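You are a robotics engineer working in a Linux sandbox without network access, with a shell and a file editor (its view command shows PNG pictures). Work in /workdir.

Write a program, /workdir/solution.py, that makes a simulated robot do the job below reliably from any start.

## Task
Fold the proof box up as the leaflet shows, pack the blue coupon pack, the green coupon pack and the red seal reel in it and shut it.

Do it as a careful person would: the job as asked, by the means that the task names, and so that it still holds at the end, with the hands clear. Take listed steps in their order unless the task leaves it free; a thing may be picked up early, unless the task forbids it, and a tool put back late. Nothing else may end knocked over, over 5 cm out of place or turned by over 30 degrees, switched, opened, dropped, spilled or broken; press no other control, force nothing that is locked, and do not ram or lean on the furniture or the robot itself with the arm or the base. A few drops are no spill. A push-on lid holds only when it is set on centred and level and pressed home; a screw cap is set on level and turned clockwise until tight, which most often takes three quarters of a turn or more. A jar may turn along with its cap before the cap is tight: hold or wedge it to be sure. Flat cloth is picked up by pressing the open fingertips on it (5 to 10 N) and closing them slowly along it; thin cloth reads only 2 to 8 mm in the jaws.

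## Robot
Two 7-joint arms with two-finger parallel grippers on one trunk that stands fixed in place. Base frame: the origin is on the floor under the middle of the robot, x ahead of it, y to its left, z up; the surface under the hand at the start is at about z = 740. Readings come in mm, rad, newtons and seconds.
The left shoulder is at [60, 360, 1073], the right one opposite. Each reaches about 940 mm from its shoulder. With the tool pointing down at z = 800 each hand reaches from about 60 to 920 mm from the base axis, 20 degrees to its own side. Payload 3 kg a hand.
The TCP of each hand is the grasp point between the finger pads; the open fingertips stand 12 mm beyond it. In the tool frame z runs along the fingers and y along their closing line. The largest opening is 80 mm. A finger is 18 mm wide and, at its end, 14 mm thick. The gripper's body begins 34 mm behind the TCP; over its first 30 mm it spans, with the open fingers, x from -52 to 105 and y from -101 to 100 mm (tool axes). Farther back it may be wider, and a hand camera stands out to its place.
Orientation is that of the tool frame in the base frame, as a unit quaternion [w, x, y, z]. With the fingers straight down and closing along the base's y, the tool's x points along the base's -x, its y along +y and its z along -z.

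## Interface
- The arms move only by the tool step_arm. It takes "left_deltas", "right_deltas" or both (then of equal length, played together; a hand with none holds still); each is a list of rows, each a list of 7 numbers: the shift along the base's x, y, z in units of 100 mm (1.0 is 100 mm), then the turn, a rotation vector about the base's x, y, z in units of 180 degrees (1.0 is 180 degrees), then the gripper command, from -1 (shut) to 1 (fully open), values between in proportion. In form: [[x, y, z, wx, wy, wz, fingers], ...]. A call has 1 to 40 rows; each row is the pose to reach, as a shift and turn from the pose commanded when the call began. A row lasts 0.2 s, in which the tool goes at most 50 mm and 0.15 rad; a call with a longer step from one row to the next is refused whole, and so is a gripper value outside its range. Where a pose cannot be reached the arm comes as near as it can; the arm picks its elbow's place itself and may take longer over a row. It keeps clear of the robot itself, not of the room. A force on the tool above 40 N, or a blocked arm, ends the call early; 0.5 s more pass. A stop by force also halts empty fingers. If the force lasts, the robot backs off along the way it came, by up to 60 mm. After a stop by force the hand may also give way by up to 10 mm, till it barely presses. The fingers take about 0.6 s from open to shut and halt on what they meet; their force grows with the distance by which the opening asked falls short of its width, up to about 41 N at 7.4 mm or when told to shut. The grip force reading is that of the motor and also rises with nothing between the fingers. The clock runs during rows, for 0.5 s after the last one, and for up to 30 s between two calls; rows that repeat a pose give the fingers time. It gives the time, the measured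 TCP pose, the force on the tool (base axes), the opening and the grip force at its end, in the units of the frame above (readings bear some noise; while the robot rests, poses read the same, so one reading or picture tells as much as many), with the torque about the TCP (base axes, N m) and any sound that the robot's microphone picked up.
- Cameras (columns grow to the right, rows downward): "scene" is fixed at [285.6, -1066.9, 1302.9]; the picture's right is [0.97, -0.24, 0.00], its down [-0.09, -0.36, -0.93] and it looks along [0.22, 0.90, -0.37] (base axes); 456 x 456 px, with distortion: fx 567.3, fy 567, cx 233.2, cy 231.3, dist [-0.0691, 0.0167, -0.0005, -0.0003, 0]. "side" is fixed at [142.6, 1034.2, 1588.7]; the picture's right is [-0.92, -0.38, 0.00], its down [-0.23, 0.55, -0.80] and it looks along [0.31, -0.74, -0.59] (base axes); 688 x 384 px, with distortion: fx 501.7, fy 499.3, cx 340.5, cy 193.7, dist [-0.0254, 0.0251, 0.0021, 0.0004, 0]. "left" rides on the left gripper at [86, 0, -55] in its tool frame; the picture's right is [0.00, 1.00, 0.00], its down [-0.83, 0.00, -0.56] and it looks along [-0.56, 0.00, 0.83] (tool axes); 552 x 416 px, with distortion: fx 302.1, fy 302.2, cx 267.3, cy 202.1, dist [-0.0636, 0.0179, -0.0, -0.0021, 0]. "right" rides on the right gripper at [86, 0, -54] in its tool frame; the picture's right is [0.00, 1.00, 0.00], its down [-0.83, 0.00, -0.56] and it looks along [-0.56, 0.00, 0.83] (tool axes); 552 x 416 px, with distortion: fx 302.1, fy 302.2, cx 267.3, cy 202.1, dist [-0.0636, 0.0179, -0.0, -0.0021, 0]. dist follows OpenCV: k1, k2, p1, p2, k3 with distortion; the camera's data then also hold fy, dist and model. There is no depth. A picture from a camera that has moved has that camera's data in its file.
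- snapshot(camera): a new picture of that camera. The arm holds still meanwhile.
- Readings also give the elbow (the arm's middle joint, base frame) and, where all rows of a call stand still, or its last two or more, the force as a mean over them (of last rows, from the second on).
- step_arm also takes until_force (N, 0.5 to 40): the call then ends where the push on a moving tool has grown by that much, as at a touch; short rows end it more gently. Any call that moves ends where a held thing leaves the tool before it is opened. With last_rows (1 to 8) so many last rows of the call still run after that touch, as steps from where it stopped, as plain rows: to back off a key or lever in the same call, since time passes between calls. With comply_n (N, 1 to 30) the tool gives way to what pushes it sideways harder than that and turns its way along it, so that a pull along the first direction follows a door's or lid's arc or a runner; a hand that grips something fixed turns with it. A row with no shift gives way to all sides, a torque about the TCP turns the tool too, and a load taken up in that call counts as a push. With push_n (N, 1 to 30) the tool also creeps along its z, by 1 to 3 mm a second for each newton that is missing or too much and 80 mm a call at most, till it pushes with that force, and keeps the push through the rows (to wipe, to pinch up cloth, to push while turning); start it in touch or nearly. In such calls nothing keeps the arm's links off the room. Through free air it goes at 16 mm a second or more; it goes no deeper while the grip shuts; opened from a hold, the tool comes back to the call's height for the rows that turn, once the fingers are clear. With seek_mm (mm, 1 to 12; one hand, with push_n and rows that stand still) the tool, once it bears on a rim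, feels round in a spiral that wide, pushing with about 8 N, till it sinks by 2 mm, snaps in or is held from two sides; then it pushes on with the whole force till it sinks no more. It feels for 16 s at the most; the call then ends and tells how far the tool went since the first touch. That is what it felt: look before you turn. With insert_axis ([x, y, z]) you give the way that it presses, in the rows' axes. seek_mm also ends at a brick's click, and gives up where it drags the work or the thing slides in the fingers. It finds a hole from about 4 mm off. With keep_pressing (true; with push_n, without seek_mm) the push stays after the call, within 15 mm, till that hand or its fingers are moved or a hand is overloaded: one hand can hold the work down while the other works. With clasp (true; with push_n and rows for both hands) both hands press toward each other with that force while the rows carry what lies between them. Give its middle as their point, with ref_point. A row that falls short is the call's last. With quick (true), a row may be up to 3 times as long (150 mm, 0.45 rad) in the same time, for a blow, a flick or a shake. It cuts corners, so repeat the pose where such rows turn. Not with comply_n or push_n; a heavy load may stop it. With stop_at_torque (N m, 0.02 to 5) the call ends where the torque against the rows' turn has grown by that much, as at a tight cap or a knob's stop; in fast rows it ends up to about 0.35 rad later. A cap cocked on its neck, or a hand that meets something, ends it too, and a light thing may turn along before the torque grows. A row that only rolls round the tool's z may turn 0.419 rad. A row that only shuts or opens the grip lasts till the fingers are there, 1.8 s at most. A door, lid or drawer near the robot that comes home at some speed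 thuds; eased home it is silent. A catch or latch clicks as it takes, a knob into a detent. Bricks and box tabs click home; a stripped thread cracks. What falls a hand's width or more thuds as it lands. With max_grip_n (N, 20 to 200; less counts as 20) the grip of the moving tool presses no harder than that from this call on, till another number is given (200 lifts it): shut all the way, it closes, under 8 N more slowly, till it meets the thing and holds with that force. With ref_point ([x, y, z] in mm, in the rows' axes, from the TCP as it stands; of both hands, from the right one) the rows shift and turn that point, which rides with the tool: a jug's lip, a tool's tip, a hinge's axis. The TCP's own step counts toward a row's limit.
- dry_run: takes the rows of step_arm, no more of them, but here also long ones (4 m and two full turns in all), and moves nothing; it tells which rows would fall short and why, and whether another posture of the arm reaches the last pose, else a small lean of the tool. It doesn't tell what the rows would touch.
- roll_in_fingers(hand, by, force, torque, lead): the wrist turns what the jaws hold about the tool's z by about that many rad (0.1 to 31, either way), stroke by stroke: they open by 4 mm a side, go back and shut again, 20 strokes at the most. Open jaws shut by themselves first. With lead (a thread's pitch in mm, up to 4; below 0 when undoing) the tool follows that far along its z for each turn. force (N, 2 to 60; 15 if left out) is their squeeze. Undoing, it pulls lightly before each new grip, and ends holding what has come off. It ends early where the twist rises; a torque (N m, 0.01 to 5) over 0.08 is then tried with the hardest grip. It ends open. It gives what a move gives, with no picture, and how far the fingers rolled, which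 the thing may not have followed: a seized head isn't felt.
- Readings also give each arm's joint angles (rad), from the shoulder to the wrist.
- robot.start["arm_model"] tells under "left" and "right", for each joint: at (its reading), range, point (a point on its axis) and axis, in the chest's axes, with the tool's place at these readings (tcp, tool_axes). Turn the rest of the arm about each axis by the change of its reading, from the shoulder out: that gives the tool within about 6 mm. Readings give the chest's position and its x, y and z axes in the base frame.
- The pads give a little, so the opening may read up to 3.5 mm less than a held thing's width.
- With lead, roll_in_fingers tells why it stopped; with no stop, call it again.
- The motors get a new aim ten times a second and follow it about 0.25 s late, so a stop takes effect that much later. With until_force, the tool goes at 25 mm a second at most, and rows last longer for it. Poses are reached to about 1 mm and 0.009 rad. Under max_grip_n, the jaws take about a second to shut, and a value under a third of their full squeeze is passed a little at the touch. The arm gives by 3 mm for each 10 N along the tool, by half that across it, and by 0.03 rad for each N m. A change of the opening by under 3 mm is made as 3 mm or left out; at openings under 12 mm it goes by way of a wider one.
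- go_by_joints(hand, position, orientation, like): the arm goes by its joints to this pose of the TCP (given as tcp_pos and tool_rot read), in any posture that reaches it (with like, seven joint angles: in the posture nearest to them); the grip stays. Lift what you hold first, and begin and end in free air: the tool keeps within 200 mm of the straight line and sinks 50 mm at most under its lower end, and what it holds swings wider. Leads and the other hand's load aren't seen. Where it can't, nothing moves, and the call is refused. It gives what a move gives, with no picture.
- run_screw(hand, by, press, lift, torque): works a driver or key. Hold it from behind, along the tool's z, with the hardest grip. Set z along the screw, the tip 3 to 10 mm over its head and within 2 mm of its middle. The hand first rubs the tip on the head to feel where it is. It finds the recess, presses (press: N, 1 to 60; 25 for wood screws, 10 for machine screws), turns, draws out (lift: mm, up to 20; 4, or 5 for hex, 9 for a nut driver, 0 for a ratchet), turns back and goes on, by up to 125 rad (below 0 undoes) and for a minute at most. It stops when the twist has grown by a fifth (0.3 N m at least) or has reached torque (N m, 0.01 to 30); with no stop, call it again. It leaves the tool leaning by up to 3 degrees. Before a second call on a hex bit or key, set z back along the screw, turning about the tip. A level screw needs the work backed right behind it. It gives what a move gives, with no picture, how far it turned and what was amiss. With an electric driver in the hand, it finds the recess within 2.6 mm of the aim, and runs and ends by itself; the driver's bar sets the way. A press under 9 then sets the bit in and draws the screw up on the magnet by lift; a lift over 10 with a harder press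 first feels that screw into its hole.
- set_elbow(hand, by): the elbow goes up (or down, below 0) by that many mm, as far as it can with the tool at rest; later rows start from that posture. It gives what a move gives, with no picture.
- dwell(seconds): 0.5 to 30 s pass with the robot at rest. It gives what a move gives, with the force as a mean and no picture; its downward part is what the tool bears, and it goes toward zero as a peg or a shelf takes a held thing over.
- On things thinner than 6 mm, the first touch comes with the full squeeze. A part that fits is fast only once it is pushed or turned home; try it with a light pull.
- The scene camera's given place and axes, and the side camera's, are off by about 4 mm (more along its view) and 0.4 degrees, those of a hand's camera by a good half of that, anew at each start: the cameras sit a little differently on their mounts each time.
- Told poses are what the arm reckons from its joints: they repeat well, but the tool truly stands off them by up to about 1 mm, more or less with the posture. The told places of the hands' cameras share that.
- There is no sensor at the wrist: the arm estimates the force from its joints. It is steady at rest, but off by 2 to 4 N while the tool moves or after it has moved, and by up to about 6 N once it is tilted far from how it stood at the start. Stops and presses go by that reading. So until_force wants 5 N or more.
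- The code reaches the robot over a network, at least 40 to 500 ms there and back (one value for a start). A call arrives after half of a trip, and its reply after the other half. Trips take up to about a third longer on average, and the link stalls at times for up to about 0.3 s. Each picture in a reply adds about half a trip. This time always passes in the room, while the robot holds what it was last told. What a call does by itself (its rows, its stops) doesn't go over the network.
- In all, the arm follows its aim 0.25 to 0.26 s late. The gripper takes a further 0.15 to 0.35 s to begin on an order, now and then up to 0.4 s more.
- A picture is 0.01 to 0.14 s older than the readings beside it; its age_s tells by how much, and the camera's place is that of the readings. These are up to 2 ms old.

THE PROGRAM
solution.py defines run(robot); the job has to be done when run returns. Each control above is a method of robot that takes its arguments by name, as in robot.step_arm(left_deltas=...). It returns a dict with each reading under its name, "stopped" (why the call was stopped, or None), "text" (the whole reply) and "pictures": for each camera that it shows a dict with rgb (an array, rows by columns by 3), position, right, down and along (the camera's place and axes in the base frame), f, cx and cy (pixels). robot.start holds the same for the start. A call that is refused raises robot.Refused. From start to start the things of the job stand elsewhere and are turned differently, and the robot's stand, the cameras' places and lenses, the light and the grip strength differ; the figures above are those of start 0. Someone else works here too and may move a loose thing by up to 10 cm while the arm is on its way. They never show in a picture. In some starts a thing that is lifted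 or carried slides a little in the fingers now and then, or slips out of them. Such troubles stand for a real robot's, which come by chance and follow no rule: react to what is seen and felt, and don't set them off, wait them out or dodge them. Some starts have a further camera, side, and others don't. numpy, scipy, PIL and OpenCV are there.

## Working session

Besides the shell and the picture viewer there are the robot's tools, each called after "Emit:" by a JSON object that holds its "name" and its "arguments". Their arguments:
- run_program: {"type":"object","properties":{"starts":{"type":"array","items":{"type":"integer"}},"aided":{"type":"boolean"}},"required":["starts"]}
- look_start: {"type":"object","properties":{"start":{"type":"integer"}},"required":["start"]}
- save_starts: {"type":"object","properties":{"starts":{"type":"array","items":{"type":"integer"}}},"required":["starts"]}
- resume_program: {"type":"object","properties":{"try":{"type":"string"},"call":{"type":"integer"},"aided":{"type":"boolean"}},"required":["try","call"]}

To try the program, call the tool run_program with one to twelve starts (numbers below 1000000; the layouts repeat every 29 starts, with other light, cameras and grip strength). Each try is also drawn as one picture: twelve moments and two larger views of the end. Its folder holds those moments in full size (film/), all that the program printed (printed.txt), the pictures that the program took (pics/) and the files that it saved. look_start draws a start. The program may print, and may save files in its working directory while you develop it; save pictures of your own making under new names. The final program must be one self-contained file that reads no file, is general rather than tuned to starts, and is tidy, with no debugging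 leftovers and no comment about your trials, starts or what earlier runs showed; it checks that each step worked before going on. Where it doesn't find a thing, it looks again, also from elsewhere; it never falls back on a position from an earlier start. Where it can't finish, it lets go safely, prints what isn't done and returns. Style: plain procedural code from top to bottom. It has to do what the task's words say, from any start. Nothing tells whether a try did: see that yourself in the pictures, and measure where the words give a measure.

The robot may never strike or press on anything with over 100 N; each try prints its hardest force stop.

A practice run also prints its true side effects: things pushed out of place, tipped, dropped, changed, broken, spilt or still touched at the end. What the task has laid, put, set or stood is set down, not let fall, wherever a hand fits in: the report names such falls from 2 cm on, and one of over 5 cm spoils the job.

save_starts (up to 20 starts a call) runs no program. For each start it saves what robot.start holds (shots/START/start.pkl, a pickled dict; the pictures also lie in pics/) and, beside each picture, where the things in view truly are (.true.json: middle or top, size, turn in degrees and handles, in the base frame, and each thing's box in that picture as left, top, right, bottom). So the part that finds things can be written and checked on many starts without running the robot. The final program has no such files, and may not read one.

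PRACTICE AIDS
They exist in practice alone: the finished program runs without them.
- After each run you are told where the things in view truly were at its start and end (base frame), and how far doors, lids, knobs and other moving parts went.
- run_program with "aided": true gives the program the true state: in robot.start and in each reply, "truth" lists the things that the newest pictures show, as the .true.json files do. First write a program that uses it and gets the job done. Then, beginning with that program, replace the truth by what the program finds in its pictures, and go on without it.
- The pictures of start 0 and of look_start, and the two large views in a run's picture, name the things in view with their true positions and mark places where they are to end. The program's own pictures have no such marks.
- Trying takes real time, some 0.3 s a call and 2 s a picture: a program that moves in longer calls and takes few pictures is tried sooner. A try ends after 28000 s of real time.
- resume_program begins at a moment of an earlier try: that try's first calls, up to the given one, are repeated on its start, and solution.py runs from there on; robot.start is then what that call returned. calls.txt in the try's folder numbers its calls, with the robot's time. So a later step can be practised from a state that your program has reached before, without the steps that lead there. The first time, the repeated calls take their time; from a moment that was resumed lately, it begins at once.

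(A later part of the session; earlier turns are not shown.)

View /workdir/dev/a.png

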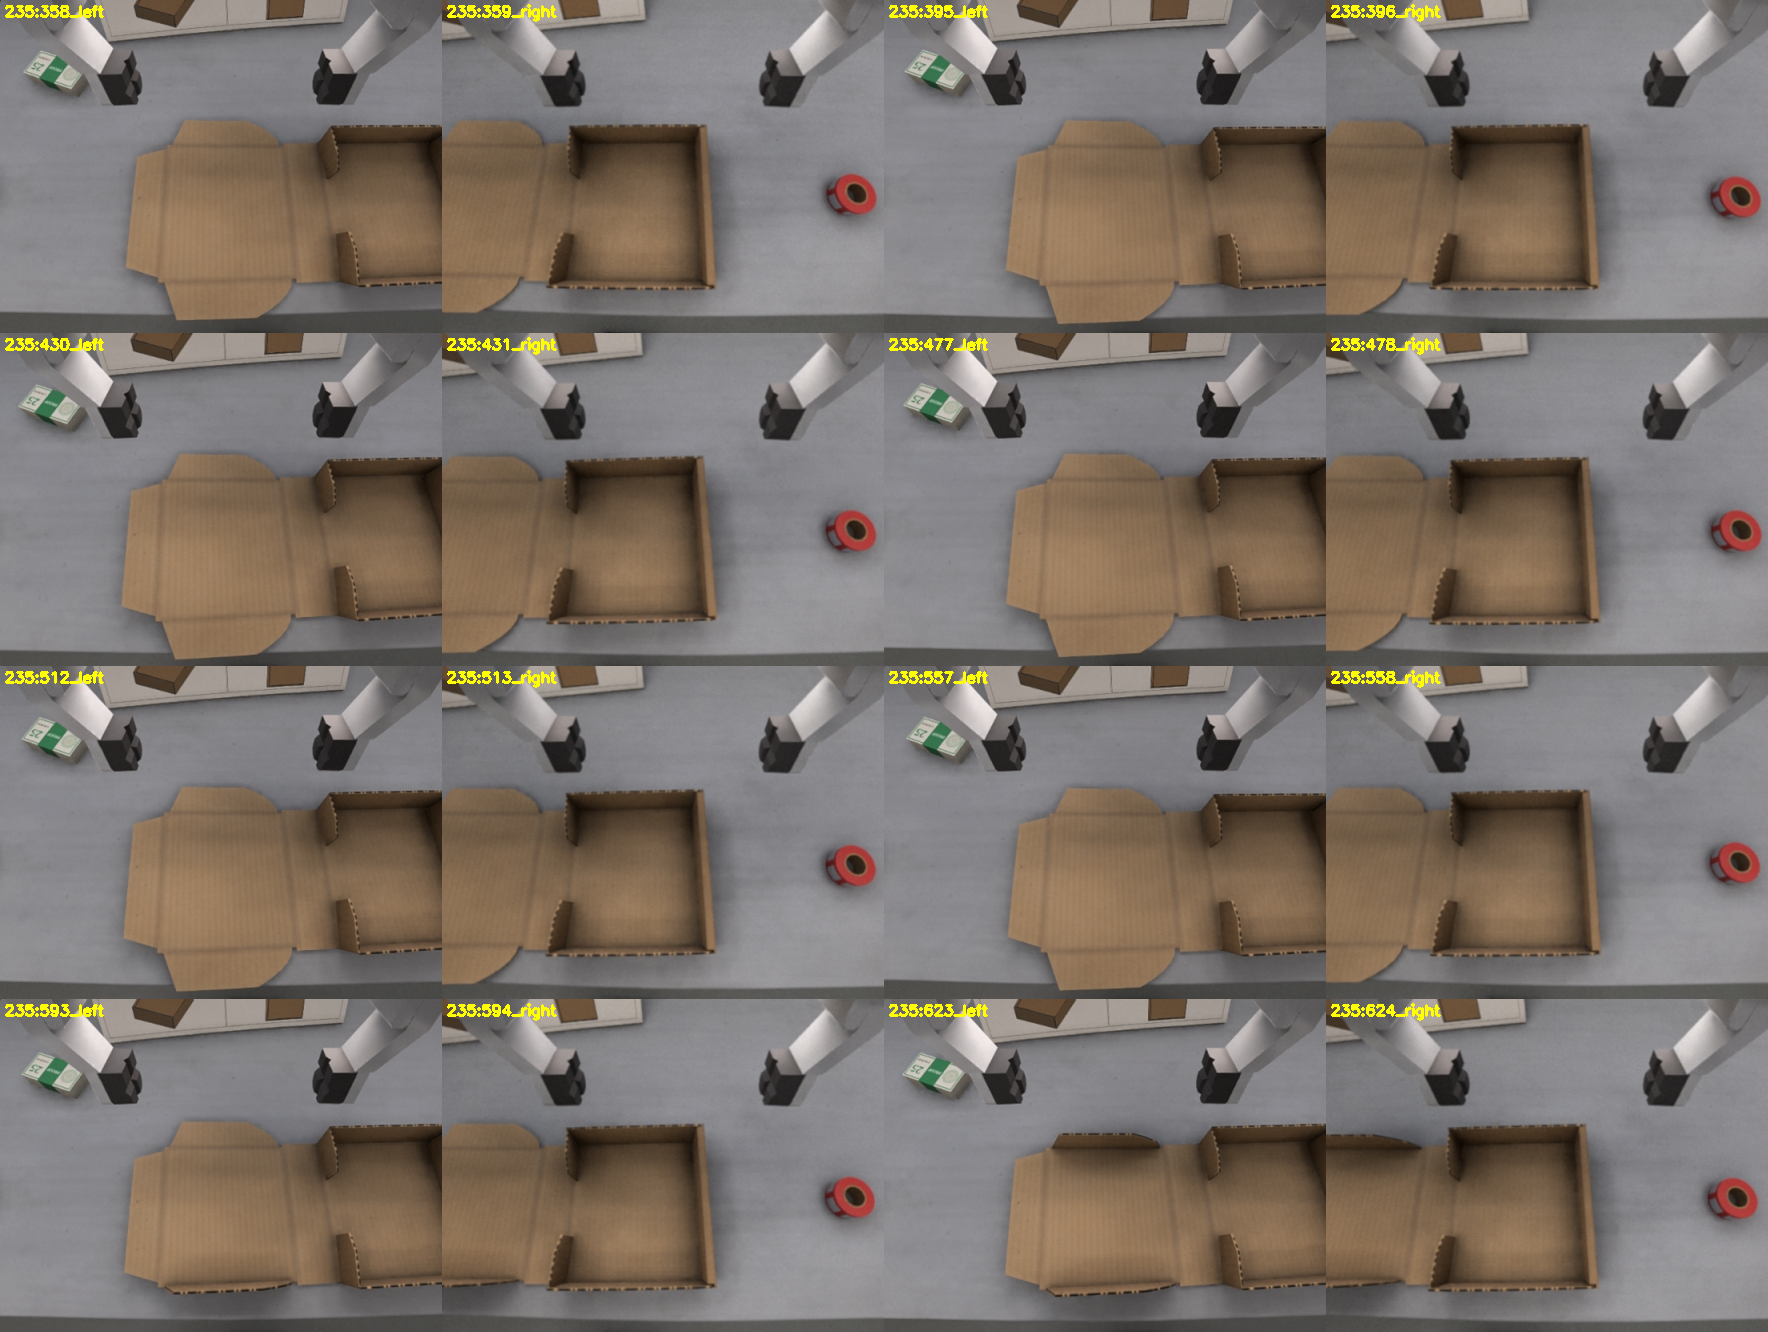

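Emit:
{"name": "run_program", "arguments": {"starts": [236,237,238,239,240,241,242,243,244]}}

```text
start 236: the program ran to its end; ended at 871 s after 490 calls; force stops 0; side effects: none; picture: runs/143_start236/film.png
truly, at the start (base frame, mm): proof box middle [588.0, -153.0, 741.0], turned 26.0 degrees; blue coupon pack middle [544.0, 230.0, 750.0], turned -22.0 degrees; proof box inside top [588.0, -151.0, 743.0], turned 26.0 degrees; green coupon pack middle [838.0, 262.0, 750.0], turned 137.0 degrees; red seal reel middle [554.0, -556.0, 751.0], turned 60.0 degrees; proof box lid middle [492.0, 41.0, 741.0], turned to -0.0 degrees (shut 90.0, open 0.0); proof box right lid wing middle [585.0, 91.0, 741.0], turned to 0.0 degrees (shut 90.0, open 0.0); proof box lid flap middle [447.0, 132.0, 741.0], turned to 0.0 degrees (shut 90.0, open 0.0); proof box back wall middle [539.0, -53.0, 741.0], turned to -0.0 degrees (shut 90.0, open 0.0); proof box left lid wing middle [396.0, -3.0, 741.0], turned to 0.0 degrees (shut 90.0, open 0.0); proof box right back ear middle [643.0, -3.0, 741.0], turned to 0.0 degrees (shut 90.0, open 0.0); proof box left front ear middle [535.0, -305.0, 741.0], turned to -0.0 degrees (shut 90.0, open 0.0); proof box left side middle [485.0, -204.0, 741.0], turned to 0.0 degrees (shut 90.0, open 0.0); proof box left back ear middle [436.0, -105.0, 741.0], turned to 0.0 degrees (shut 90.0, open 0.0); proof box right side middle [692.0, -101.0, 741.0], turned to 0.0 degrees (shut 90.0, open 0.0); proof box front wall middle [638.0, -252.0, 741.0], turned to -0.0 degrees (shut 90.0, open 0.0)
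truly, at the end (base frame, mm): proof box middle [579.0, -117.0, 741.0], turned 1.0 degrees; blue coupon pack middle [593.0, -73.0, 753.0], turned 1.0 degrees; proof box inside top [579.0, -115.0, 743.0], turned 1.0 degrees; green coupon pack middle [606.0, -144.0, 753.0], turned -179.0 degrees; red seal reel middle [526.0, -138.0, 754.0], turned 62.0 degrees; proof box wall top middle [581.0, -201.0, 790.0], turned to 88.4 degrees (shut 90.0, open 0.0); proof box lid middle [579.0, -110.0, 790.0], turned to 92.5 degrees (shut 90.0, open 0.0); proof box lid flap middle [580.0, -192.0, 770.0], turned to 87.0 degrees (shut 90.0, open 0.0); proof box inner wall middle [581.0, -197.0, 766.0], turned to 90.7 degrees (shut 90.0, open 0.0); proof box front wall middle [581.0, -204.0, 766.0], turned to 89.4 degrees (shut 90.0, open 0.0); proof box right front ear middle [643.0, -199.0, 766.0], turned to 89.6 degrees (shut 90.0, open 0.0); proof box right lid wing middle [666.0, -111.0, 771.0], turned to 88.7 degrees (shut 90.0, open 0.0); proof box left front ear middle [518.0, -202.0, 766.0], turned to 89.6 degrees (shut 90.0, open 0.0); proof box right side middle [671.0, -115.0, 766.0], turned to 89.2 degrees (shut 90.0, open 0.0); proof box left lid wing middle [491.0, -115.0, 771.0], turned to 88.6 degrees (shut 90.0, open 0.0); proof box left side middle [487.0, -119.0, 766.0], turned to 89.2 degrees (shut 90.0, open 0.0)
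truly, parts that move: proof box lid turns from 90 (shut) to 0 (open) degrees: -0 at the start, -0.2 to 92.6 on the way, 92.5 at the end; proof box right lid wing turns from 90 (shut) to 0 (open) degrees: 0 at the start, 0 to 151.9 on the way, 88.7 at the end; proof box lid flap turns from 90 (shut) to 0 (open) degrees: 0 at the start, 0 to 120.1 on the way, 87 at the end; proof box back wall turns from 90 (shut) to 0 (open) degrees: -0 at the start, -0.5 to 90.6 on the way, 87.3 at the end; proof box left lid wing turns from 90 (shut) to 0 (open) degrees: 0 at the start, 0 to 151.8 on the way, 88.6 at the end; proof box right back ear turns from 90 (shut) to 0 (open) degrees: 0 at the start, -27.3 to 161.2 on the way, 89.4 at the end; proof box left front ear turns from 90 (shut) to 0 (open) degrees: -0 at the start, -23 to 144.3 on the way, 89.6 at the end; proof box left side turns from 90 (shut) to 0 (open) degrees: 0 at the start, 0 to 144.3 on the way, 89.2 at the end
The box is folded, packed and shut.

start 237: the program ran to its end; ended at 819 s after 466 calls; force stops 0; side effects: none; picture: runs/143_start237/film.png
truly, at the start (base frame, mm): proof box middle [540.0, -49.0, 741.0], turned -14.0 degrees; blue coupon pack middle [476.0, 323.0, 750.0], turned -54.0 degrees; proof box inside top [540.0, -47.0, 743.0], turned -14.0 degrees; green coupon pack middle [622.0, 365.0, 750.0], turned 65.0 degrees; red seal reel middle [596.0, -350.0, 751.0], turned -109.0 degrees; proof box left lid wing middle [491.0, 190.0, 741.0], turned to 0.0 degrees (shut 90.0, open 0.0); proof box lid flap middle [617.0, 258.0, 741.0], turned to 0.0 degrees (shut 90.0, open 0.0); proof box left back ear middle [455.0, 86.0, 741.0], turned to 0.0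 degrees (shut 90.0, open 0.0); proof box lid middle [593.0, 161.0, 741.0], turned to 0.0 degrees (shut 90.0, open 0.0); proof box right front ear middle [624.0, -186.0, 741.0], turned to -0.0 degrees (shut 90.0, open 0.0); proof box front wall middle [512.0, -156.0, 741.0], turned to -0.0 degrees (shut 90.0, open 0.0); proof box right side middle [652.0, -77.0, 741.0], turned to 0.0 degrees (shut 90.0, open 0.0); proof box wall top middle [506.0, -183.0, 741.0], turned to -0.0 degrees (shut 90.0, open 0.0); proof box inner wall middle [499.0, -209.0, 741.0], turned to 0.0 degrees (shut 90.0, open 0.0); proof box back wall middle [567.0, 58.0, 741.0], turned to -0.0 degrees (shut 90.0, open 0.0); proof box right back ear middle [679.0, 29.0, 741.0], turned to 0.0 degrees (shut 90.0, open 0.0)
truly, at the end (base frame, mm): proof box middle [566.0, -114.0, 741.0], turned -1.0 degrees; blue coupon pack middle [581.0, -71.0, 753.0], turned 0.0 degrees; proof box inside top [566.0, -112.0, 743.0], turned -1.0 degrees; green coupon pack middle [591.0, -141.0, 753.0], turned 178.0 degrees; red seal reel middle [512.0, -129.0, 754.0], turned -113.0 degrees; proof box wall top middle [564.0, -197.0, 790.0], turned to 89.0 degrees (shut 90.0, open 0.0); proof box lid middle [566.0, -107.0, 789.0], turned to 92.6 degrees (shut 90.0, open 0.0); proof box lid flap middle [564.0, -189.0, 770.0], turned to 86.9 degrees (shut 90.0, open 0.0); proof box inner wall middle [564.0, -194.0, 766.0], turned to 90.1 degrees (shut 90.0, open 0.0); proof box front wall middle [564.0, -201.0, 766.0], turned to 89.4 degrees (shut 90.0, open 0.0); proof box right front ear middle [627.0, -199.0, 766.0], turned to 89.6 degrees (shut 90.0, open 0.0); proof box right lid wing middle [653.0, -112.0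, 771.0], turned to 89.0 degrees (shut 90.0, open 0.0); proof box left front ear middle [501.0, -196.0, 766.0], turned to 89.6 degrees (shut 90.0, open 0.0); proof box right side middle [658.0, -116.0, 766.0], turned to 89.2 degrees (shut 90.0, open 0.0); proof box left lid wing middle [478.0, -108.0, 771.0], turned to 87.7 degrees (shut 90.0, open 0.0); proof box left side middle [474.0, -112.0, 766.0], turned to 89.2 degrees (shut 90.0, open 0.0)
truly, parts that move: proof box left lid wing turns from 90 (shut) to 0 (open) degrees: 0 at the start, 0 to 149.3 on the way, 87.7 at the end; proof box lid flap turns from 90 (shut) to 0 (open) degrees: 0 at the start, 0 to 116.2 on the way, 86.9 at the end; proof box left back ear turns from 90 (shut) to 0 (open) degrees: 0 at the start, -14.5 to 161.1 on the way, 89.4 at the end; proof box lid turns from 90 (shut) to 0 (open) degrees: 0 at the start, -0.1 to 92.6 on the way, 92.6 at the end; proof box right front ear turns from 90 (shut) to 0 (open) degrees: -0 at the start, -27.2 to 144.8 on the way, 89.6 at the end; proof box front wall turns from 90 (shut) to 0 (open) degrees: -0 at the start, -0 to 91.6 on the way, 89.4 at the end; proof box right side turns from 90 (shut) to 0 (open) degrees: 0 at the start, 0 to 145.9 on the way, 89.2 at the end; proof box wall top turns from 90 (shut) to 0 (open) degrees: -0 at the start, -0 to 97.6 on the way, 89 at the end
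The box is folded, packed and shut.

start 238: the program ran to its end; ended at 934 s after 524 calls; force stops 1, the hardest at 40 N; side effects: none; picture: runs/143_start238/film.png
truly, at the start (base frame, mm): proof box middle [540.0, 8.0, 741.0], turned 28.0 degrees; blue coupon pack middle [487.0, 380.0, 750.0], turned -107.0 degrees; proof box inside top [540.0, 9.0, 743.0], turned 28.0 degrees; green coupon pack middle [756.0, 292.0, 750.0], turned -65.0 degrees; red seal reel middle [665.0, -329.0, 751.0], turned 101.0 degrees; proof box left front ear middle [492.0, -146.0, 741.0], turned to -0.0 degrees (shut 90.0, open 0.0); proof box front wall middle [593.0, -90.0, 741.0], turned to -0.0 degrees (shut 90.0, open 0.0); proof box wall top middle [606.0, -114.0, 741.0], turned to -0.0 degrees (shut 90.0, open 0.0); proof box inner wall middle [619.0, -138.0, 741.0], turned to -0.0 degrees (shut 90.0, open 0.0); proof box left side middle [439.0, -48.0, 741.0], turned to 0.0 degrees (shut 90.0, open 0.0); proof box right lid wing middle [529.0, 251.0, 741.0], turned to 0.0 degrees (shut 90.0, open 0.0); proof box lid middle [437.0, 198.0, 741.0], turned to -0.0 degrees (shut 90.0, open 0.0); proof box lid flap middle [389.0, 287.0, 741.0], turned to 0.0 degrees (shut 90.0, open 0.0); proof box right front ear middle [695.0, -36.0, 741.0], turned to -0.0 degrees (shut 90.0, open 0.0); proof box left back ear middle [386.0, 50.0, 741.0], turned to 0.0 degrees (shut 90.0, open 0.0); proof box right side middle [642.0, 63.0, 741.0], turned to 0.0 degrees (shut 90.0, open 0.0)
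truly, at the end (base frame, mm): proof box middle [562.0, -113.0, 741.0], turned 1.0 degrees; blue coupon pack middle [579.0, -70.0, 753.0], turned 1.0 degrees; proof box inside top [562.0, -112.0, 743.0], turned 1.0 degrees; green coupon pack middle [591.0, -141.0, 753.0], turned 1.0 degrees; red seal reel middle [513.0, -133.0, 754.0], turned 111.0 degrees; proof box lid middle [562.0, -106.0, 789.0], turned to 92.9 degrees (shut 90.0, open 0.0); proof box left lid wing middle [475.0, -111.0, 770.0], turned to 88.8 degrees (shut 90.0, open 0.0); proof box left back ear middle [496.0, -31.0, 766.0], turned to 89.4 degrees (shut 90.0, open 0.0); proof box left side middle [470.0, -115.0, 766.0], turned to 89.3 degrees (shut 90.0, open 0.0); proof box back wall middle [560.0, -26.0, 766.0], turned to 87.4 degrees (shut 90.0, open 0.0); proof box wall top middle [564.0, -197.0, 790.0], turned to 88.0 degrees (shut 90.0, open 0.0); proof box left front ear middle [501.0, -198.0, 766.0], turned to 89.6 degrees (shut 90.0, open 0.0); proof box lid flap middle [563.0, -188.0, 769.0], turned to 86.7 degrees (shut 90.0, open 0.0); proof box inner wall middle [564.0, -193.0, 766.0], turned to 91.2 degrees (shut 90.0, open 0.0); proof box right back ear middle [625.0, -29.0, 766.0], turned to 89.4 degrees (shut 90.0, open 0.0); proof box front wall middle [564.0, -200.0, 766.0], turned to 89.4 degrees (shut 90.0, open 0.0)
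truly, parts that move: proof box left front ear turns from 90 (shut) to 0 (open) degrees: -0 at the start, -25.7 to 143.7 on the way, 89.6 at the end; proof box front wall turns from 90 (shut) to 0 (open) degrees: -0 at the start, -0 to 91.1 on the way, 89.4 at the end; proof box wall top turns from 90 (shut) to 0 (open) degrees: -0 at the start, -0 to 97.4 on the way, 88 at the end; proof box inner wall turns from 90 (shut) to 0 (open) degrees: -0 at the start, -0 to 109.1 on the way, 91.2 at the end; proof box left side turns from 90 (shut) to 0 (open) degrees: 0 at the start, 0 to 145.3 on the way, 89.3 at the end; proof box right lid wing turns from 90 (shut) to 0 (open) degrees: 0 at the start, 0 to 151.5 on the way, 88.7 at the end; proof box lid turns from 90 (shut) to 0 (open) degrees: -0 at the start, -0.3 to 92.9 on the way, 92.9 at the end; proof box lid flap turns from 90 (shut) to 0 (open) degrees: 0 at the start, 0 to 120.2 on the way, 86.7 at the end
The box is folded, packed and shut.

start 239: the program ran to its end; ended at 813 s after 481 calls; force stops 0; side effects: none; picture: runs/143_start239/film.png
truly, at the start (base frame, mm): proof box middle [498.0, -153.0, 741.0], turned 30.0 degrees; blue coupon pack middle [459.0, 312.0, 750.0], turned 147.0 degrees; proof box inside top [497.0, -151.0, 743.0], turned 30.0 degrees; green coupon pack middle [710.0, 266.0, 750.0], turned -63.0 degrees; red seal reel middle [542.0, -433.0, 751.0], turned 127.0 degrees; proof box right lid wing middle [481.0, 90.0, 741.0], turned to 0.0 degrees (shut 90.0, open 0.0); proof box right back ear middle [544.0, 0.0, 741.0], turned to 0.0 degrees (shut 90.0, open 0.0); proof box front wall middle [553.0, -249.0, 741.0], turned to -0.0 degrees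 (shut 90.0, open 0.0); proof box lid middle [391.0, 35.0, 741.0], turned to -0.0 degrees (shut 90.0, open 0.0); proof box wall top middle [567.0, -273.0, 741.0], turned to -0.0 degrees (shut 90.0, open 0.0); proof box left side middle [398.0, -210.0, 741.0], turned to 0.0 degrees (shut 90.0, open 0.0); proof box left front ear middle [453.0, -307.0, 741.0], turned to -0.0 degrees (shut 90.0, open 0.0); proof box lid flap middle [341.0, 123.0, 741.0], turned to 0.0 degrees (shut 90.0, open 0.0); proof box inner wall middle [580.0, -296.0, 741.0], turned to -0.0 degrees (shut 90.0, open 0.0); proof box back wall middle [443.0, -56.0, 741.0], turned to -0.0 degrees (shut 90.0, open 0.0); proof box right side middle [599.0, -95.0, 741.0], turned to 0.0 degrees (shut 90.0, open 0.0)
truly, at the end (base frame, mm): proof box middle [511.0, -117.0, 741.0], turned 1.0 degrees; blue coupon pack middle [524.0, -73.0, 753.0], turned 180.0 degrees; proof box inside top [511.0, -115.0, 743.0], turned 1.0 degrees; green coupon pack middle [537.0, -144.0, 753.0], turned 1.0 degrees; red seal reel middle [458.0, -137.0, 754.0], turned 127.0 degrees; proof box wall top middle [511.0, -200.0, 790.0], turned to 88.9 degrees (shut 90.0, open 0.0); proof box lid middle [511.0, -110.0, 789.0], turned to 92.6 degrees (shut 90.0, open 0.0); proof box lid flap middle [511.0, -192.0, 770.0], turned to 87.0 degrees (shut 90.0, open 0.0); proof box inner wall middle [511.0, -196.0, 766.0], turned to 90.2 degrees (shut 90.0, open 0.0); proof box front wall middle [511.0, -204.0, 766.0], turned to 89.4 degrees (shut 90.0, open 0.0); proof box right front ear middle [574.0, -200.0, 766.0], turned to 89.6 degrees (shut 90.0, open 0.0); proof box left front ear middle [449.0, -201.0, 766.0], turned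 to 89.6 degrees (shut 90.0, open 0.0); proof box right lid wing middle [598.0, -112.0, 771.0], turned to 89.0 degrees (shut 90.0, open 0.0); proof box right side middle [602.0, -116.0, 766.0], turned to 89.2 degrees (shut 90.0, open 0.0); proof box left lid wing middle [423.0, -114.0, 771.0], turned to 88.8 degrees (shut 90.0, open 0.0); proof box left side middle [419.0, -118.0, 766.0], turned to 89.2 degrees (shut 90.0, open 0.0)
truly, parts that move: proof box right lid wing turns from 90 (shut) to 0 (open) degrees: 0 at the start, 0 to 152 on the way, 89 at the end; proof box right back ear turns from 90 (shut) to 0 (open) degrees: 0 at the start, -25.1 to 161.9 on the way, 89.4 at the end; proof box front wall turns from 90 (shut) to 0 (open) degrees: -0 at the start, -0 to 92.2 on the way, 89.4 at the end; proof box lid turns from 90 (shut) to 0 (open) degrees: -0 at the start, -0.2 to 92.6 on the way, 92.6 at the end; proof box wall top turns from 90 (shut) to 0 (open) degrees: -0 at the start, -0 to 97.1 on the way, 88.9 at the end; proof box left side turns from 90 (shut) to 0 (open) degrees: 0 at the start, 0 to 144.3 on the way, 89.2 at the end; proof box left front ear turns from 90 (shut) to 0 (open) degrees: -0 at the start, -23 to 141.8 on the way, 89.6 at the end; proof box lid flap turns from 90 (shut) to 0 (open) degrees: 0 at the start, 0 to 120.1 on the way, 87 at the end
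pack green coupon pack: stopped in row 6 (left hand): the held thing left the tool; the commanded pose is now the measured one
The box is folded, packed and shut.

start 240: the program ran to its end; ended at 742 s after 455 calls; force stops 0; side effects: none; picture: runs/143_start240/film.png
truly, at the start (base frame, mm): proof box middle [451.0, -193.0, 741.0], turned -6.0 degrees; blue coupon pack middle [640.0, 175.0, 750.0], turned -11.0 degrees; proof box inside top [451.0, -192.0, 743.0], turned -6.0 degrees; green coupon pack middle [509.0, 319.0, 750.0], turned -132.0 degrees; red seal reel middle [323.0, -419.0, 751.0], turned -43.0 degrees; proof box lid middle [475.0, 22.0, 741.0], turned to 0.0 degrees (shut 90.0, open 0.0); proof box lid flap middle [485.0, 122.0, 741.0], turned to 0.0 degrees (shut 90.0, open 0.0); proof box right lid wing middle [580.0, 13.0, 741.0], turned to 0.0 degrees (shut 90.0, open 0.0); proof box left lid wing middle [370.0, 36.0, 741.0], turned to 0.0 degrees (shut 90.0, open 0.0); proof box right front ear middle [554.0, -318.0, 741.0], turned to -0.0 degrees (shut 90.0, open 0.0); proof box back wall middle [463.0, -83.0, 741.0], turned to -0.0 degrees (shut 90.0, open 0.0); proof box inner wall middle [433.0, -358.0, 741.0], turned to 0.0 degrees (shut 90.0, open 0.0); proof box wall top middle [436.0, -331.0, 741.0], turned to -0.0 degrees (shut 90.0, open 0.0); proof box front wall middle [439.0, -304.0, 741.0], turned to -0.0 degrees (shut 90.0, open 0.0); proof box right back ear middle [578.0, -96.0, 741.0], turned to 0.0 degrees (shut 90.0, open 0.0); proof box left back ear middle [348.0, -71.0, 741.0], turned to 0.0 degrees (shut 90.0, open 0.0)
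truly, at the end (base frame, mm): proof box middle [446.0, -113.0, 741.0], turned -1.0 degrees; blue coupon pack middle [462.0, -70.0, 753.0], turned -1.0 degrees; proof box inside top [446.0, -112.0, 743.0], turned -1.0 degrees; green coupon pack middle [472.0, -141.0, 753.0], turned 179.0 degrees; red seal reel middle [393.0, -132.0, 754.0], turned -42.0 degrees; proof box wall top middle [444.0, -197.0, 790.0], turned to 88.3 degrees (shut 90.0, open 0.0); proof box lid middle [446.0, -106.0, 789.0], turned to 92.7 degrees (shut 90.0, open 0.0); proof box lid flap middle [444.0, -188.0, 770.0], turned to 86.9 degrees (shut 90.0, open 0.0); proof box inner wall middle [444.0, -193.0, 766.0], turned to 90.8 degrees (shut 90.0, open 0.0); proof box front wall middle [444.0, -200.0, 766.0], turned to 89.4 degrees (shut 90.0, open 0.0); proof box right front ear middle [507.0, -198.0, 766.0], turned to 89.6 degrees (shut 90.0, open 0.0); proof box right lid wing middle [533.0, -111.0, 771.0], turned to 88.9 degrees (shut 90.0, open 0.0); proof box right side middle [537.0, -115.0, 766.0], turned to 89.2 degrees (shut 90.0, open 0.0); proof box left front ear middle [381.0, -195.0, 766.0], turned to 89.6 degrees (shut 90.0, open 0.0); proof box left lid wing middle [358.0, -108.0, 771.0], turned to 88.2 degrees (shut 90.0, open 0.0); proof box left side middle [354.0, -112.0, 766.0], turned to 89.2 degrees (shut 90.0, open 0.0)
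truly, parts that move: proof box lid turns from 90 (shut) to 0 (open) degrees: 0 at the start, -0.1 to 92.7 on the way, 92.7 at the end; proof box lid flap turns from 90 (shut) to 0 (open) degrees: 0 at the start, 0 to 118.9 on the way, 86.9 at the end; proof box right lid wing turns from 90 (shut) to 0 (open) degrees: 0 at the start, 0 to 152.4 on the way, 88.9 at the end; proof box left lid wing turns from 90 (shut) to 0 (open) degrees: 0 at the start, 0 to 151 on the way, 88.2 at the end; proof box right front ear turns from 90 (shut) to 0 (open) degrees: -0 at the start, -27.9 to 145.3 on the way, 89.6 at the end; proof box back wall turns from 90 (shut) to 0 (open) degrees: -0 at the start, -0.4 to 90.6 on the way, 87.3 at the end; proof box inner wall turns from 90 (shut) to 0 (open) degrees: 0 at the start, 0 to 105.1 on the way, 90.8 at the end; proof box wall top turns from 90 (shut) to 0 (open) degrees: -0 at the start, -0 to 97 on the way, 88.3 at the end
The box is folded, packed and shut.

start 241: the program ran to its end; ended at 919 s after 658 calls; force stops 2, the hardest at 40 N; side effects: red seal reel was let fall 4 cm into its place; picture: runs/143_start241/film.png
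truly, at the start (base frame, mm): proof box middle [449.0, -12.0, 741.0], turned -20.0 degrees; blue coupon pack middle [780.0, 338.0, 750.0], turned -168.0 degrees; proof box inside top [449.0, -11.0, 743.0], turned -20.0 degrees; green coupon pack middle [512.0, 357.0, 750.0], turned -8.0 degrees; red seal reel middle [530.0, -259.0, 751.0], turned -112.0 degrees; proof box right front ear middle [519.0, -158.0, 741.0], turned to -0.0 degrees (shut 90.0, open 0.0); proof box right side middle [557.0, -52.0, 741.0], turned to 0.0 degrees (shut 90.0, open 0.0); proof box lid flap middle [558.0, 286.0, 741.0], turned to 0.0 degrees (shut 90.0, open 0.0); leaflet middle [800.0, 2.0, 873.0], turned -80.0 degrees; proof box lid middle [523.0, 191.0, 741.0], turned to 0.0 degrees (shut 90.0, open 0.0); proof box left lid wing middle [425.0, 230.0, 741.0], turned to 0.0 degrees (shut 90.0, open 0.0); proof box right lid wing middle [624.0, 157.0, 741.0], turned to 0.0 degrees (shut 90.0, open 0.0); proof box right back ear middle [595.0, 52.0, 741.0], turned to 0.0 degrees (shut 90.0, open 0.0); proof box front wall middle [411.0, -116.0, 741.0], turned to -0.0 degrees (shut 90.0, open 0.0); proof box wall top middle [401.0, -142.0, 741.0], turned to -0.0 degrees (shut 90.0, open 0.0); proof box back wall middle [487.0, 92.0, 741.0], turned to -0.0 degrees (shut 90.0, open 0.0)
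truly, at the end (base frame, mm): proof box middle [483.0, -115.0, 741.0], turned 0.0 degrees; blue coupon pack middle [498.0, -75.0, 753.0], turned -180.0 degrees; proof box inside top [483.0, -113.0, 743.0], turned 0.0 degrees; green coupon pack middle [509.0, -141.0, 753.0], turned 0.0 degrees; red seal reel middle [526.0, -385.0, 764.0], turned 179.0 degrees; proof box wall top middle [483.0, -198.0, 790.0], turned to 88.9 degrees (shut 90.0, open 0.0); proof box inner wall middle [483.0, -194.0, 766.0], turned to 90.2 degrees (shut 90.0, open 0.0); proof box front wall middle [483.0, -202.0, 766.0], turned to 89.4 degrees (shut 90.0, open 0.0); proof box lid flap middle [482.0, 187.0, 779.0], turned to 69.1 degrees (shut 90.0, open 0.0); proof box right lid wing middle [570.0, 102.0, 770.0], turned to 89.5 degrees (shut 90.0, open 0.0); proof box right front ear middle [546.0, -198.0, 766.0], turned to 89.6 degrees (shut 90.0, open 0.0); proof box lid middle [483.0, 101.0, 752.0], turned to 3.9 degrees (shut 90.0, open 0.0); proof box left front ear middle [420.0, -198.0, 766.0], turned to 89.6 degrees (shut 90.0, open 0.0); proof box right side middle [575.0, -115.0, 766.0], turned to 89.1 degrees (shut 90.0, open 0.0); proof box left lid wing middle [395.0, 102.0, 770.0], turned to 88.5 degrees (shut 90.0, open 0.0); proof box left side middle [391.0, -115.0, 766.0], turned to 89.1 degrees (shut 90.0, open 0.0)
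truly, parts that move: proof box right front ear turns from 90 (shut) to 0 (open) degrees: -0 at the start, -27.6 to 142.4 on the way, 89.6 at the end; proof box right side turns from 90 (shut) to 0 (open) degrees: 0 at the start, 0 to 146 on the way, 89.1 at the end; proof box lid flap turns from 90 (shut) to 0 (open) degrees: 0 at the start, 0 to 119.1 on the way, 69.1 at the end; proof box lid turns from 90 (shut) to 0 (open) degrees: 0 at the start, -0.2 to 32.4 on the way, 3.9 at the end; proof box left lid wing turns from 90 (shut) to 0 (open) degrees: 0 at the start, 0 to 150.7 on the way, 88.5 at the end; proof box right lid wing turns from 90 (shut) to 0 (open) degrees: 0 at the start, 0 to 152.1 on the way, 89.5 at the end; proof box right back ear turns from 90 (shut) to 0 (open) degrees: 0 at the start, -27.6 to 161.3 on the way, 92.7 at the end; proof box front wall turns from 90 (shut) to 0 (open) degrees: -0 at the start, -0 to 92 on the way, 89.4 at the end
park green coupon pack: stopped in row 1 (left hand): the held thing left the tool; the commanded pose is now the measured one
fold side near side: stopped in row 2 (right hand): the force on the tool passed its limit at 40 N (the readings are from after the stop); the commanded pose is now the measured one
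pack red seal reel: stopped in row 1 (right hand): the held thing left the tool; the commanded pose is now the measured one
pack red seal reel: the red seal reel is not where it was
pack red seal reel: the red seal reel is not where it was
pack red seal reel: the red seal reel is not where it was
pack red seal reel: the red seal reel is not where it was
pack red seal reel: the red seal reel is not where it was
pack red seal reel: the red seal reel is not where it was
pack red seal reel: the red seal reel is not where it was
Not done: the red seal reel is not in the box; the box is not shut.

start 242: the program ran to its end; ended at 1039 s after 498 calls; force stops 0; side effects: none; picture: runs/143_start242/film.png
truly, at the start (base frame, mm): proof box middle [547.0, 121.0, 741.0], turned -171.0 degrees; blue coupon pack middle [454.0, 399.0, 750.0], turned -104.0 degrees; proof box inside top [547.0, 120.0, 743.0], turned -171.0 degrees; green coupon pack middle [603.0, 392.0, 750.0], turned -20.0 degrees; red seal reel middle [532.0, -312.0, 751.0], turned 80.0 degrees; proof box inner wall middle [522.0, 285.0, 741.0], turned to 0.0 degrees (shut 90.0, open 0.0); proof box wall top middle [526.0, 258.0, 741.0], turned to -0.0 degrees (shut 90.0, open 0.0); proof box right front ear middle [416.0, 215.0, 741.0], turned to -0.0 degrees (shut 90.0, open 0.0); proof box front wall middle [530.0, 231.0, 741.0], turned to -0.0 degrees (shut 90.0, open 0.0); proof box right back ear middle [449.0, -5.0, 741.0], turned to 0.0 degrees (shut 90.0, open 0.0); proof box right lid wing middle [475.0, -111.0, 741.0], turned to 0.0 degrees (shut 90.0, open 0.0); proof box right side middle [432.0, 104.0, 741.0], turned to 0.0 degrees (shut 90.0, open 0.0);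 proof box back wall middle [563.0, 12.0, 741.0], turned to -0.0 degrees (shut 90.0, open 0.0); proof box left front ear middle [644.0, 250.0, 741.0], turned to -0.0 degrees (shut 90.0, open 0.0); proof box lid middle [579.0, -93.0, 741.0], turned to 0.0 degrees (shut 90.0, open 0.0); proof box lid flap middle [594.0, -192.0, 741.0], turned to 0.0 degrees (shut 90.0, open 0.0)
truly, at the end (base frame, mm): proof box middle [509.0, 113.0, 741.0], turned 180.0 degrees; blue coupon pack middle [523.0, 69.0, 753.0], turned -2.0 degrees; proof box inside top [509.0, 111.0, 743.0], turned 180.0 degrees; green coupon pack middle [536.0, 139.0, 753.0], turned -1.0 degrees; red seal reel middle [457.0, 131.0, 754.0], turned 79.0 degrees; proof box wall top middle [509.0, 196.0, 790.0], turned to 90.1 degrees (shut 90.0, open 0.0); proof box lid middle [509.0, 105.0, 789.0], turned to 92.7 degrees (shut 90.0, open 0.0); proof box lid flap middle [509.0, 188.0, 770.0], turned to 86.9 degrees (shut 90.0, open 0.0); proof box inner wall middle [509.0, 192.0, 766.0], turned to 89.0 degrees (shut 90.0, open 0.0); proof box front wall middle [509.0, 199.0, 766.0], turned to 89.4 degrees (shut 90.0, open 0.0); proof box left front ear middle [572.0, 196.0, 766.0], turned to 89.6 degrees (shut 90.0, open 0.0); proof box left lid wing middle [597.0, 108.0, 771.0], turned to 89.4 degrees (shut 90.0, open 0.0); proof box right front ear middle [447.0, 196.0, 766.0], turned to 89.6 degrees (shut 90.0, open 0.0); proof box left side middle [601.0, 112.0, 766.0], turned to 89.2 degrees (shut 90.0, open 0.0); proof box right lid wing middle [422.0, 109.0, 771.0], turned to 88.4 degrees (shut 90.0, open 0.0); proof box right side middle [418.0, 113.0, 766.0], turned to 89.2 degrees (shut 90.0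, open 0.0)
truly, parts that move: proof box inner wall turns from 90 (shut) to 0 (open) degrees: 0 at the start, 0 to 108.2 on the way, 89 at the end; proof box wall top turns from 90 (shut) to 0 (open) degrees: -0 at the start, -0 to 97.5 on the way, 90.1 at the end; proof box right front ear turns from 90 (shut) to 0 (open) degrees: -0 at the start, -23 to 144.1 on the way, 89.6 at the end; proof box front wall turns from 90 (shut) to 0 (open) degrees: -0 at the start, -0 to 90.9 on the way, 89.4 at the end; proof box right back ear turns from 90 (shut) to 0 (open) degrees: 0 at the start, -23 to 161.3 on the way, 89.4 at the end; proof box right lid wing turns from 90 (shut) to 0 (open) degrees: 0 at the start, 0 to 150.8 on the way, 88.4 at the end; proof box right side turns from 90 (shut) to 0 (open) degrees: 0 at the start, 0 to 144.3 on the way, 89.2 at the end; proof box back wall turns from 90 (shut) to 0 (open) degrees: -0 at the start, -0.4 to 90.7 on the way, 87.3 at the end
The box is folded, packed and shut.

start 243: the program ran to its end; ended at 876 s after 488 calls; force stops 1, the hardest at 40 N; side effects: none; picture: runs/143_start243/film.png
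truly, at the start (base frame, mm): proof box middle [628.0, -116.0, 741.0], turned 0.0 degrees; blue coupon pack middle [494.0, 314.0, 750.0], turned -9.0 degrees; proof box inside top [628.0, -114.0, 743.0], turned 0.0 degrees; green coupon pack middle [624.0, 422.0, 750.0], turned 106.0 degrees; red seal reel middle [526.0, -359.0, 751.0], turned -50.0 degrees; proof box lid flap middle [629.0, 202.0, 741.0], turned to 0.0 degrees (shut 90.0, open 0.0); proof box left front ear middle [512.0, -228.0, 741.0], turned to -0.0 degrees (shut 90.0, open 0.0); proof box lid middle [628.0, 101.0, 741.0], turned to 0.0 degrees (shut 90.0, open 0.0); proof box left lid wing middle [523.0, 104.0, 741.0], turned to 0.0 degrees (shut 90.0, open 0.0); proof box left side middle [512.0, -115.0, 741.0], turned to 0.0 degrees (shut 90.0, open 0.0); proof box front wall middle [628.0, -226.0, 741.0], turned to -0.0 degrees (shut 90.0, open 0.0); proof box wall top middle [627.0, -254.0, 741.0], turned to -0.0 degrees (shut 90.0, open 0.0); proof box right lid wing middle [734.0, 104.0, 741.0], turned to 0.0 degrees (shut 90.0, open 0.0); proof box inner wall middle [627.0, -281.0, 741.0], turned to 0.0 degrees (shut 90.0, open 0.0); proof box left back ear middle [513.0, -5.0, 741.0], turned to 0.0 degrees (shut 90.0, open 0.0); proof box right front ear middle [743.0, -228.0, 741.0], turned to -0.0 degrees (shut 90.0, open 0.0)
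truly, at the end (base frame, mm): proof box middle [569.0, -114.0, 741.0], turned 2.0 degrees; blue coupon pack middle [583.0, -70.0, 753.0], turned 2.0 degrees; proof box inside top [569.0, -112.0, 743.0], turned 2.0 degrees; green coupon pack middle [599.0, -139.0, 753.0], turned -177.0 degrees; red seal reel middle [517.0, -133.0, 754.0], turned -48.0 degrees; proof box wall top middle [572.0, -197.0, 790.0], turned to 90.1 degrees (shut 90.0, open 0.0); proof box lid middle [569.0, -106.0, 789.0], turned to 92.7 degrees (shut 90.0, open 0.0); proof box lid flap middle [571.0, -189.0, 770.0], turned to 86.9 degrees (shut 90.0, open 0.0); proof box inner wall middle [572.0, -193.0, 766.0], turned to 89.1 degrees (shut 90.0, open 0.0); proof box front wall middle [572.0, -200.0, 766.0], turned to 89.4 degrees (shut 90.0, open 0.0); proof box right front ear middle [634.0, -195.0, 766.0], turned to 89.6 degrees (shut 90.0, open 0.0); proof box right lid wing middle [656.0, -107.0, 771.0], turned to 88.9 degrees (shut 90.0, open 0.0); proof box left front ear middle [509.0, -199.0, 766.0], turned to 89.6 degrees (shut 90.0, open 0.0); proof box right side middle [661.0, -111.0, 766.0], turned to 89.2 degrees (shut 90.0, open 0.0); proof box left lid wing middle [482.0, -112.0, 771.0], turned to 88.5 degrees (shut 90.0, open 0.0); proof box left side middle [477.0, -117.0, 766.0], turned to 89.2 degrees (shut 90.0, open 0.0)
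truly, parts that move: proof box lid flap turns from 90 (shut) to 0 (open) degrees: 0 at the start, 0 to 116 on the way, 86.9 at the end; proof box left front ear turns from 90 (shut) to 0 (open) degrees: -0 at the start, -22 to 144.1 on the way, 89.6 at the end; proof box lid turns from 90 (shut) to 0 (open) degrees: 0 at the start, -2.7 to 92.7 on the way, 92.7 at the end; proof box left lid wing turns from 90 (shut) to 0 (open) degrees: 0 at the start, 0 to 151.2 on the way, 88.5 at the end; proof box left side turns from 90 (shut) to 0 (open) degrees: 0 at the start, 0 to 144 on the way, 89.2 at the end; proof box front wall turns from 90 (shut) to 0 (open) degrees: -0 at the start, -0 to 91.5 on the way, 89.4 at the end; proof box wall top turns from 90 (shut) to 0 (open) degrees: -0 at the start, -0 to 97.9 on the way, 90.1 at the end; proof box right lid wing turns from 90 (shut) to 0 (open) degrees: 0 at the start, 0 to 151.7 on the way, 88.9 at the end
The box is folded, packed and shut.

start 244: the program ran to its end; ended at 955 s after 497 calls; force stops 0; side effects: none; picture: runs/143_start244/film.png
truly, at the start (base frame, mm): proof box middle [548.0, -133.0, 741.0], turned 24.0 degrees; blue coupon pack middle [536.0, 328.0, 750.0], turned 10.0 degrees; proof box inside top [547.0, -132.0, 743.0], turned 24.0 degrees; green coupon pack middle [809.0, 259.0, 750.0], turned 40.0 degrees; red seal reel middle [561.0, -519.0, 751.0], turned -153.0 degrees; proof box right lid wing middle [555.0, 110.0, 741.0], turned to 0.0 degrees (shut 90.0, open 0.0); proof box left front ear middle [488.0, -283.0, 741.0], turned to -0.0 degrees (shut 90.0, open 0.0); proof box inner wall middle [615.0, -284.0, 741.0], turned to -0.0 degrees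 (shut 90.0, open 0.0); proof box wall top middle [604.0, -259.0, 741.0], turned to -0.0 degrees (shut 90.0, open 0.0); proof box front wall middle [593.0, -234.0, 741.0], turned to -0.0 degrees (shut 90.0, open 0.0); proof box lid flap middle [419.0, 157.0, 741.0], turned to 0.0 degrees (shut 90.0, open 0.0); proof box lid middle [460.0, 65.0, 741.0], turned to -0.0 degrees (shut 90.0, open 0.0); proof box right back ear middle [609.0, 14.0, 741.0], turned to 0.0 degrees (shut 90.0, open 0.0); proof box left side middle [442.0, -180.0, 741.0], turned to 0.0 degrees (shut 90.0, open 0.0); proof box right front ear middle [699.0, -189.0, 741.0], turned to -0.0 degrees (shut 90.0, open 0.0); proof box back wall middle [503.0, -32.0, 741.0], turned to -0.0 degrees (shut 90.0, open 0.0)
truly, at the end (base frame, mm): proof box middle [570.0, -115.0, 741.0], turned 1.0 degrees; blue coupon pack middle [585.0, -70.0, 753.0], turned 2.0 degrees; proof box inside top [570.0, -113.0, 743.0], turned 1.0 degrees; green coupon pack middle [599.0, -141.0, 753.0], turned 1.0 degrees; red seal reel middle [517.0, -132.0, 754.0], turned -174.0 degrees; proof box wall top middle [572.0, -199.0, 789.0], turned to 91.6 degrees (shut 90.0, open 0.0); proof box lid middle [570.0, -108.0, 789.0], turned to 92.8 degrees (shut 90.0, open 0.0); proof box lid flap middle [572.0, -190.0, 770.0], turned to 86.8 degrees (shut 90.0, open 0.0); proof box inner wall middle [572.0, -195.0, 766.0], turned to 87.6 degrees (shut 90.0, open 0.0); proof box front wall middle [572.0, -202.0, 766.0], turned to 89.4 degrees (shut 90.0, open 0.0); proof box left front ear middle [510.0, -200.0, 766.0], turned to 89.6 degrees (shut 90.0, open 0.0); proof box right lid wing middle [658.0, -109.0, 771.0], turned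 to 89.1 degrees (shut 90.0, open 0.0); proof box right side middle [662.0, -113.0, 766.0], turned to 89.4 degrees (shut 90.0, open 0.0); proof box left lid wing middle [483.0, -113.0, 771.0], turned to 88.5 degrees (shut 90.0, open 0.0); proof box left side middle [479.0, -117.0, 766.0], turned to 89.4 degrees (shut 90.0, open 0.0); proof box back wall middle [569.0, -27.0, 766.0], turned to 87.3 degrees (shut 90.0, open 0.0)
truly, parts that move: proof box right lid wing turns from 90 (shut) to 0 (open) degrees: 0 at the start, 0 to 152 on the way, 89.1 at the end; proof box left front ear turns from 90 (shut) to 0 (open) degrees: -0 at the start, -21.9 to 143.8 on the way, 89.6 at the end; proof box inner wall turns from 90 (shut) to 0 (open) degrees: -0 at the start, -0 to 109 on the way, 87.6 at the end; proof box wall top turns from 90 (shut) to 0 (open) degrees: -0 at the start, -0 to 97.3 on the way, 91.6 at the end; proof box front wall turns from 90 (shut) to 0 (open) degrees: -0 at the start, -0 to 92 on the way, 89.4 at the end; proof box lid flap turns from 90 (shut) to 0 (open) degrees: 0 at the start, 0 to 113.6 on the way, 86.8 at the end; proof box lid turns from 90 (shut) to 0 (open) degrees: -0 at the start, -0.2 to 92.8 on the way, 92.8 at the end; proof box right back ear turns from 90 (shut) to 0 (open) degrees: 0 at the start, -27.8 to 161.2 on the way, 89.4 at the end
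pack red seal reel: stopped in row 1 (right hand): the held thing left the tool; the commanded pose is now the measured one
The box is folded, packed and shut.
```

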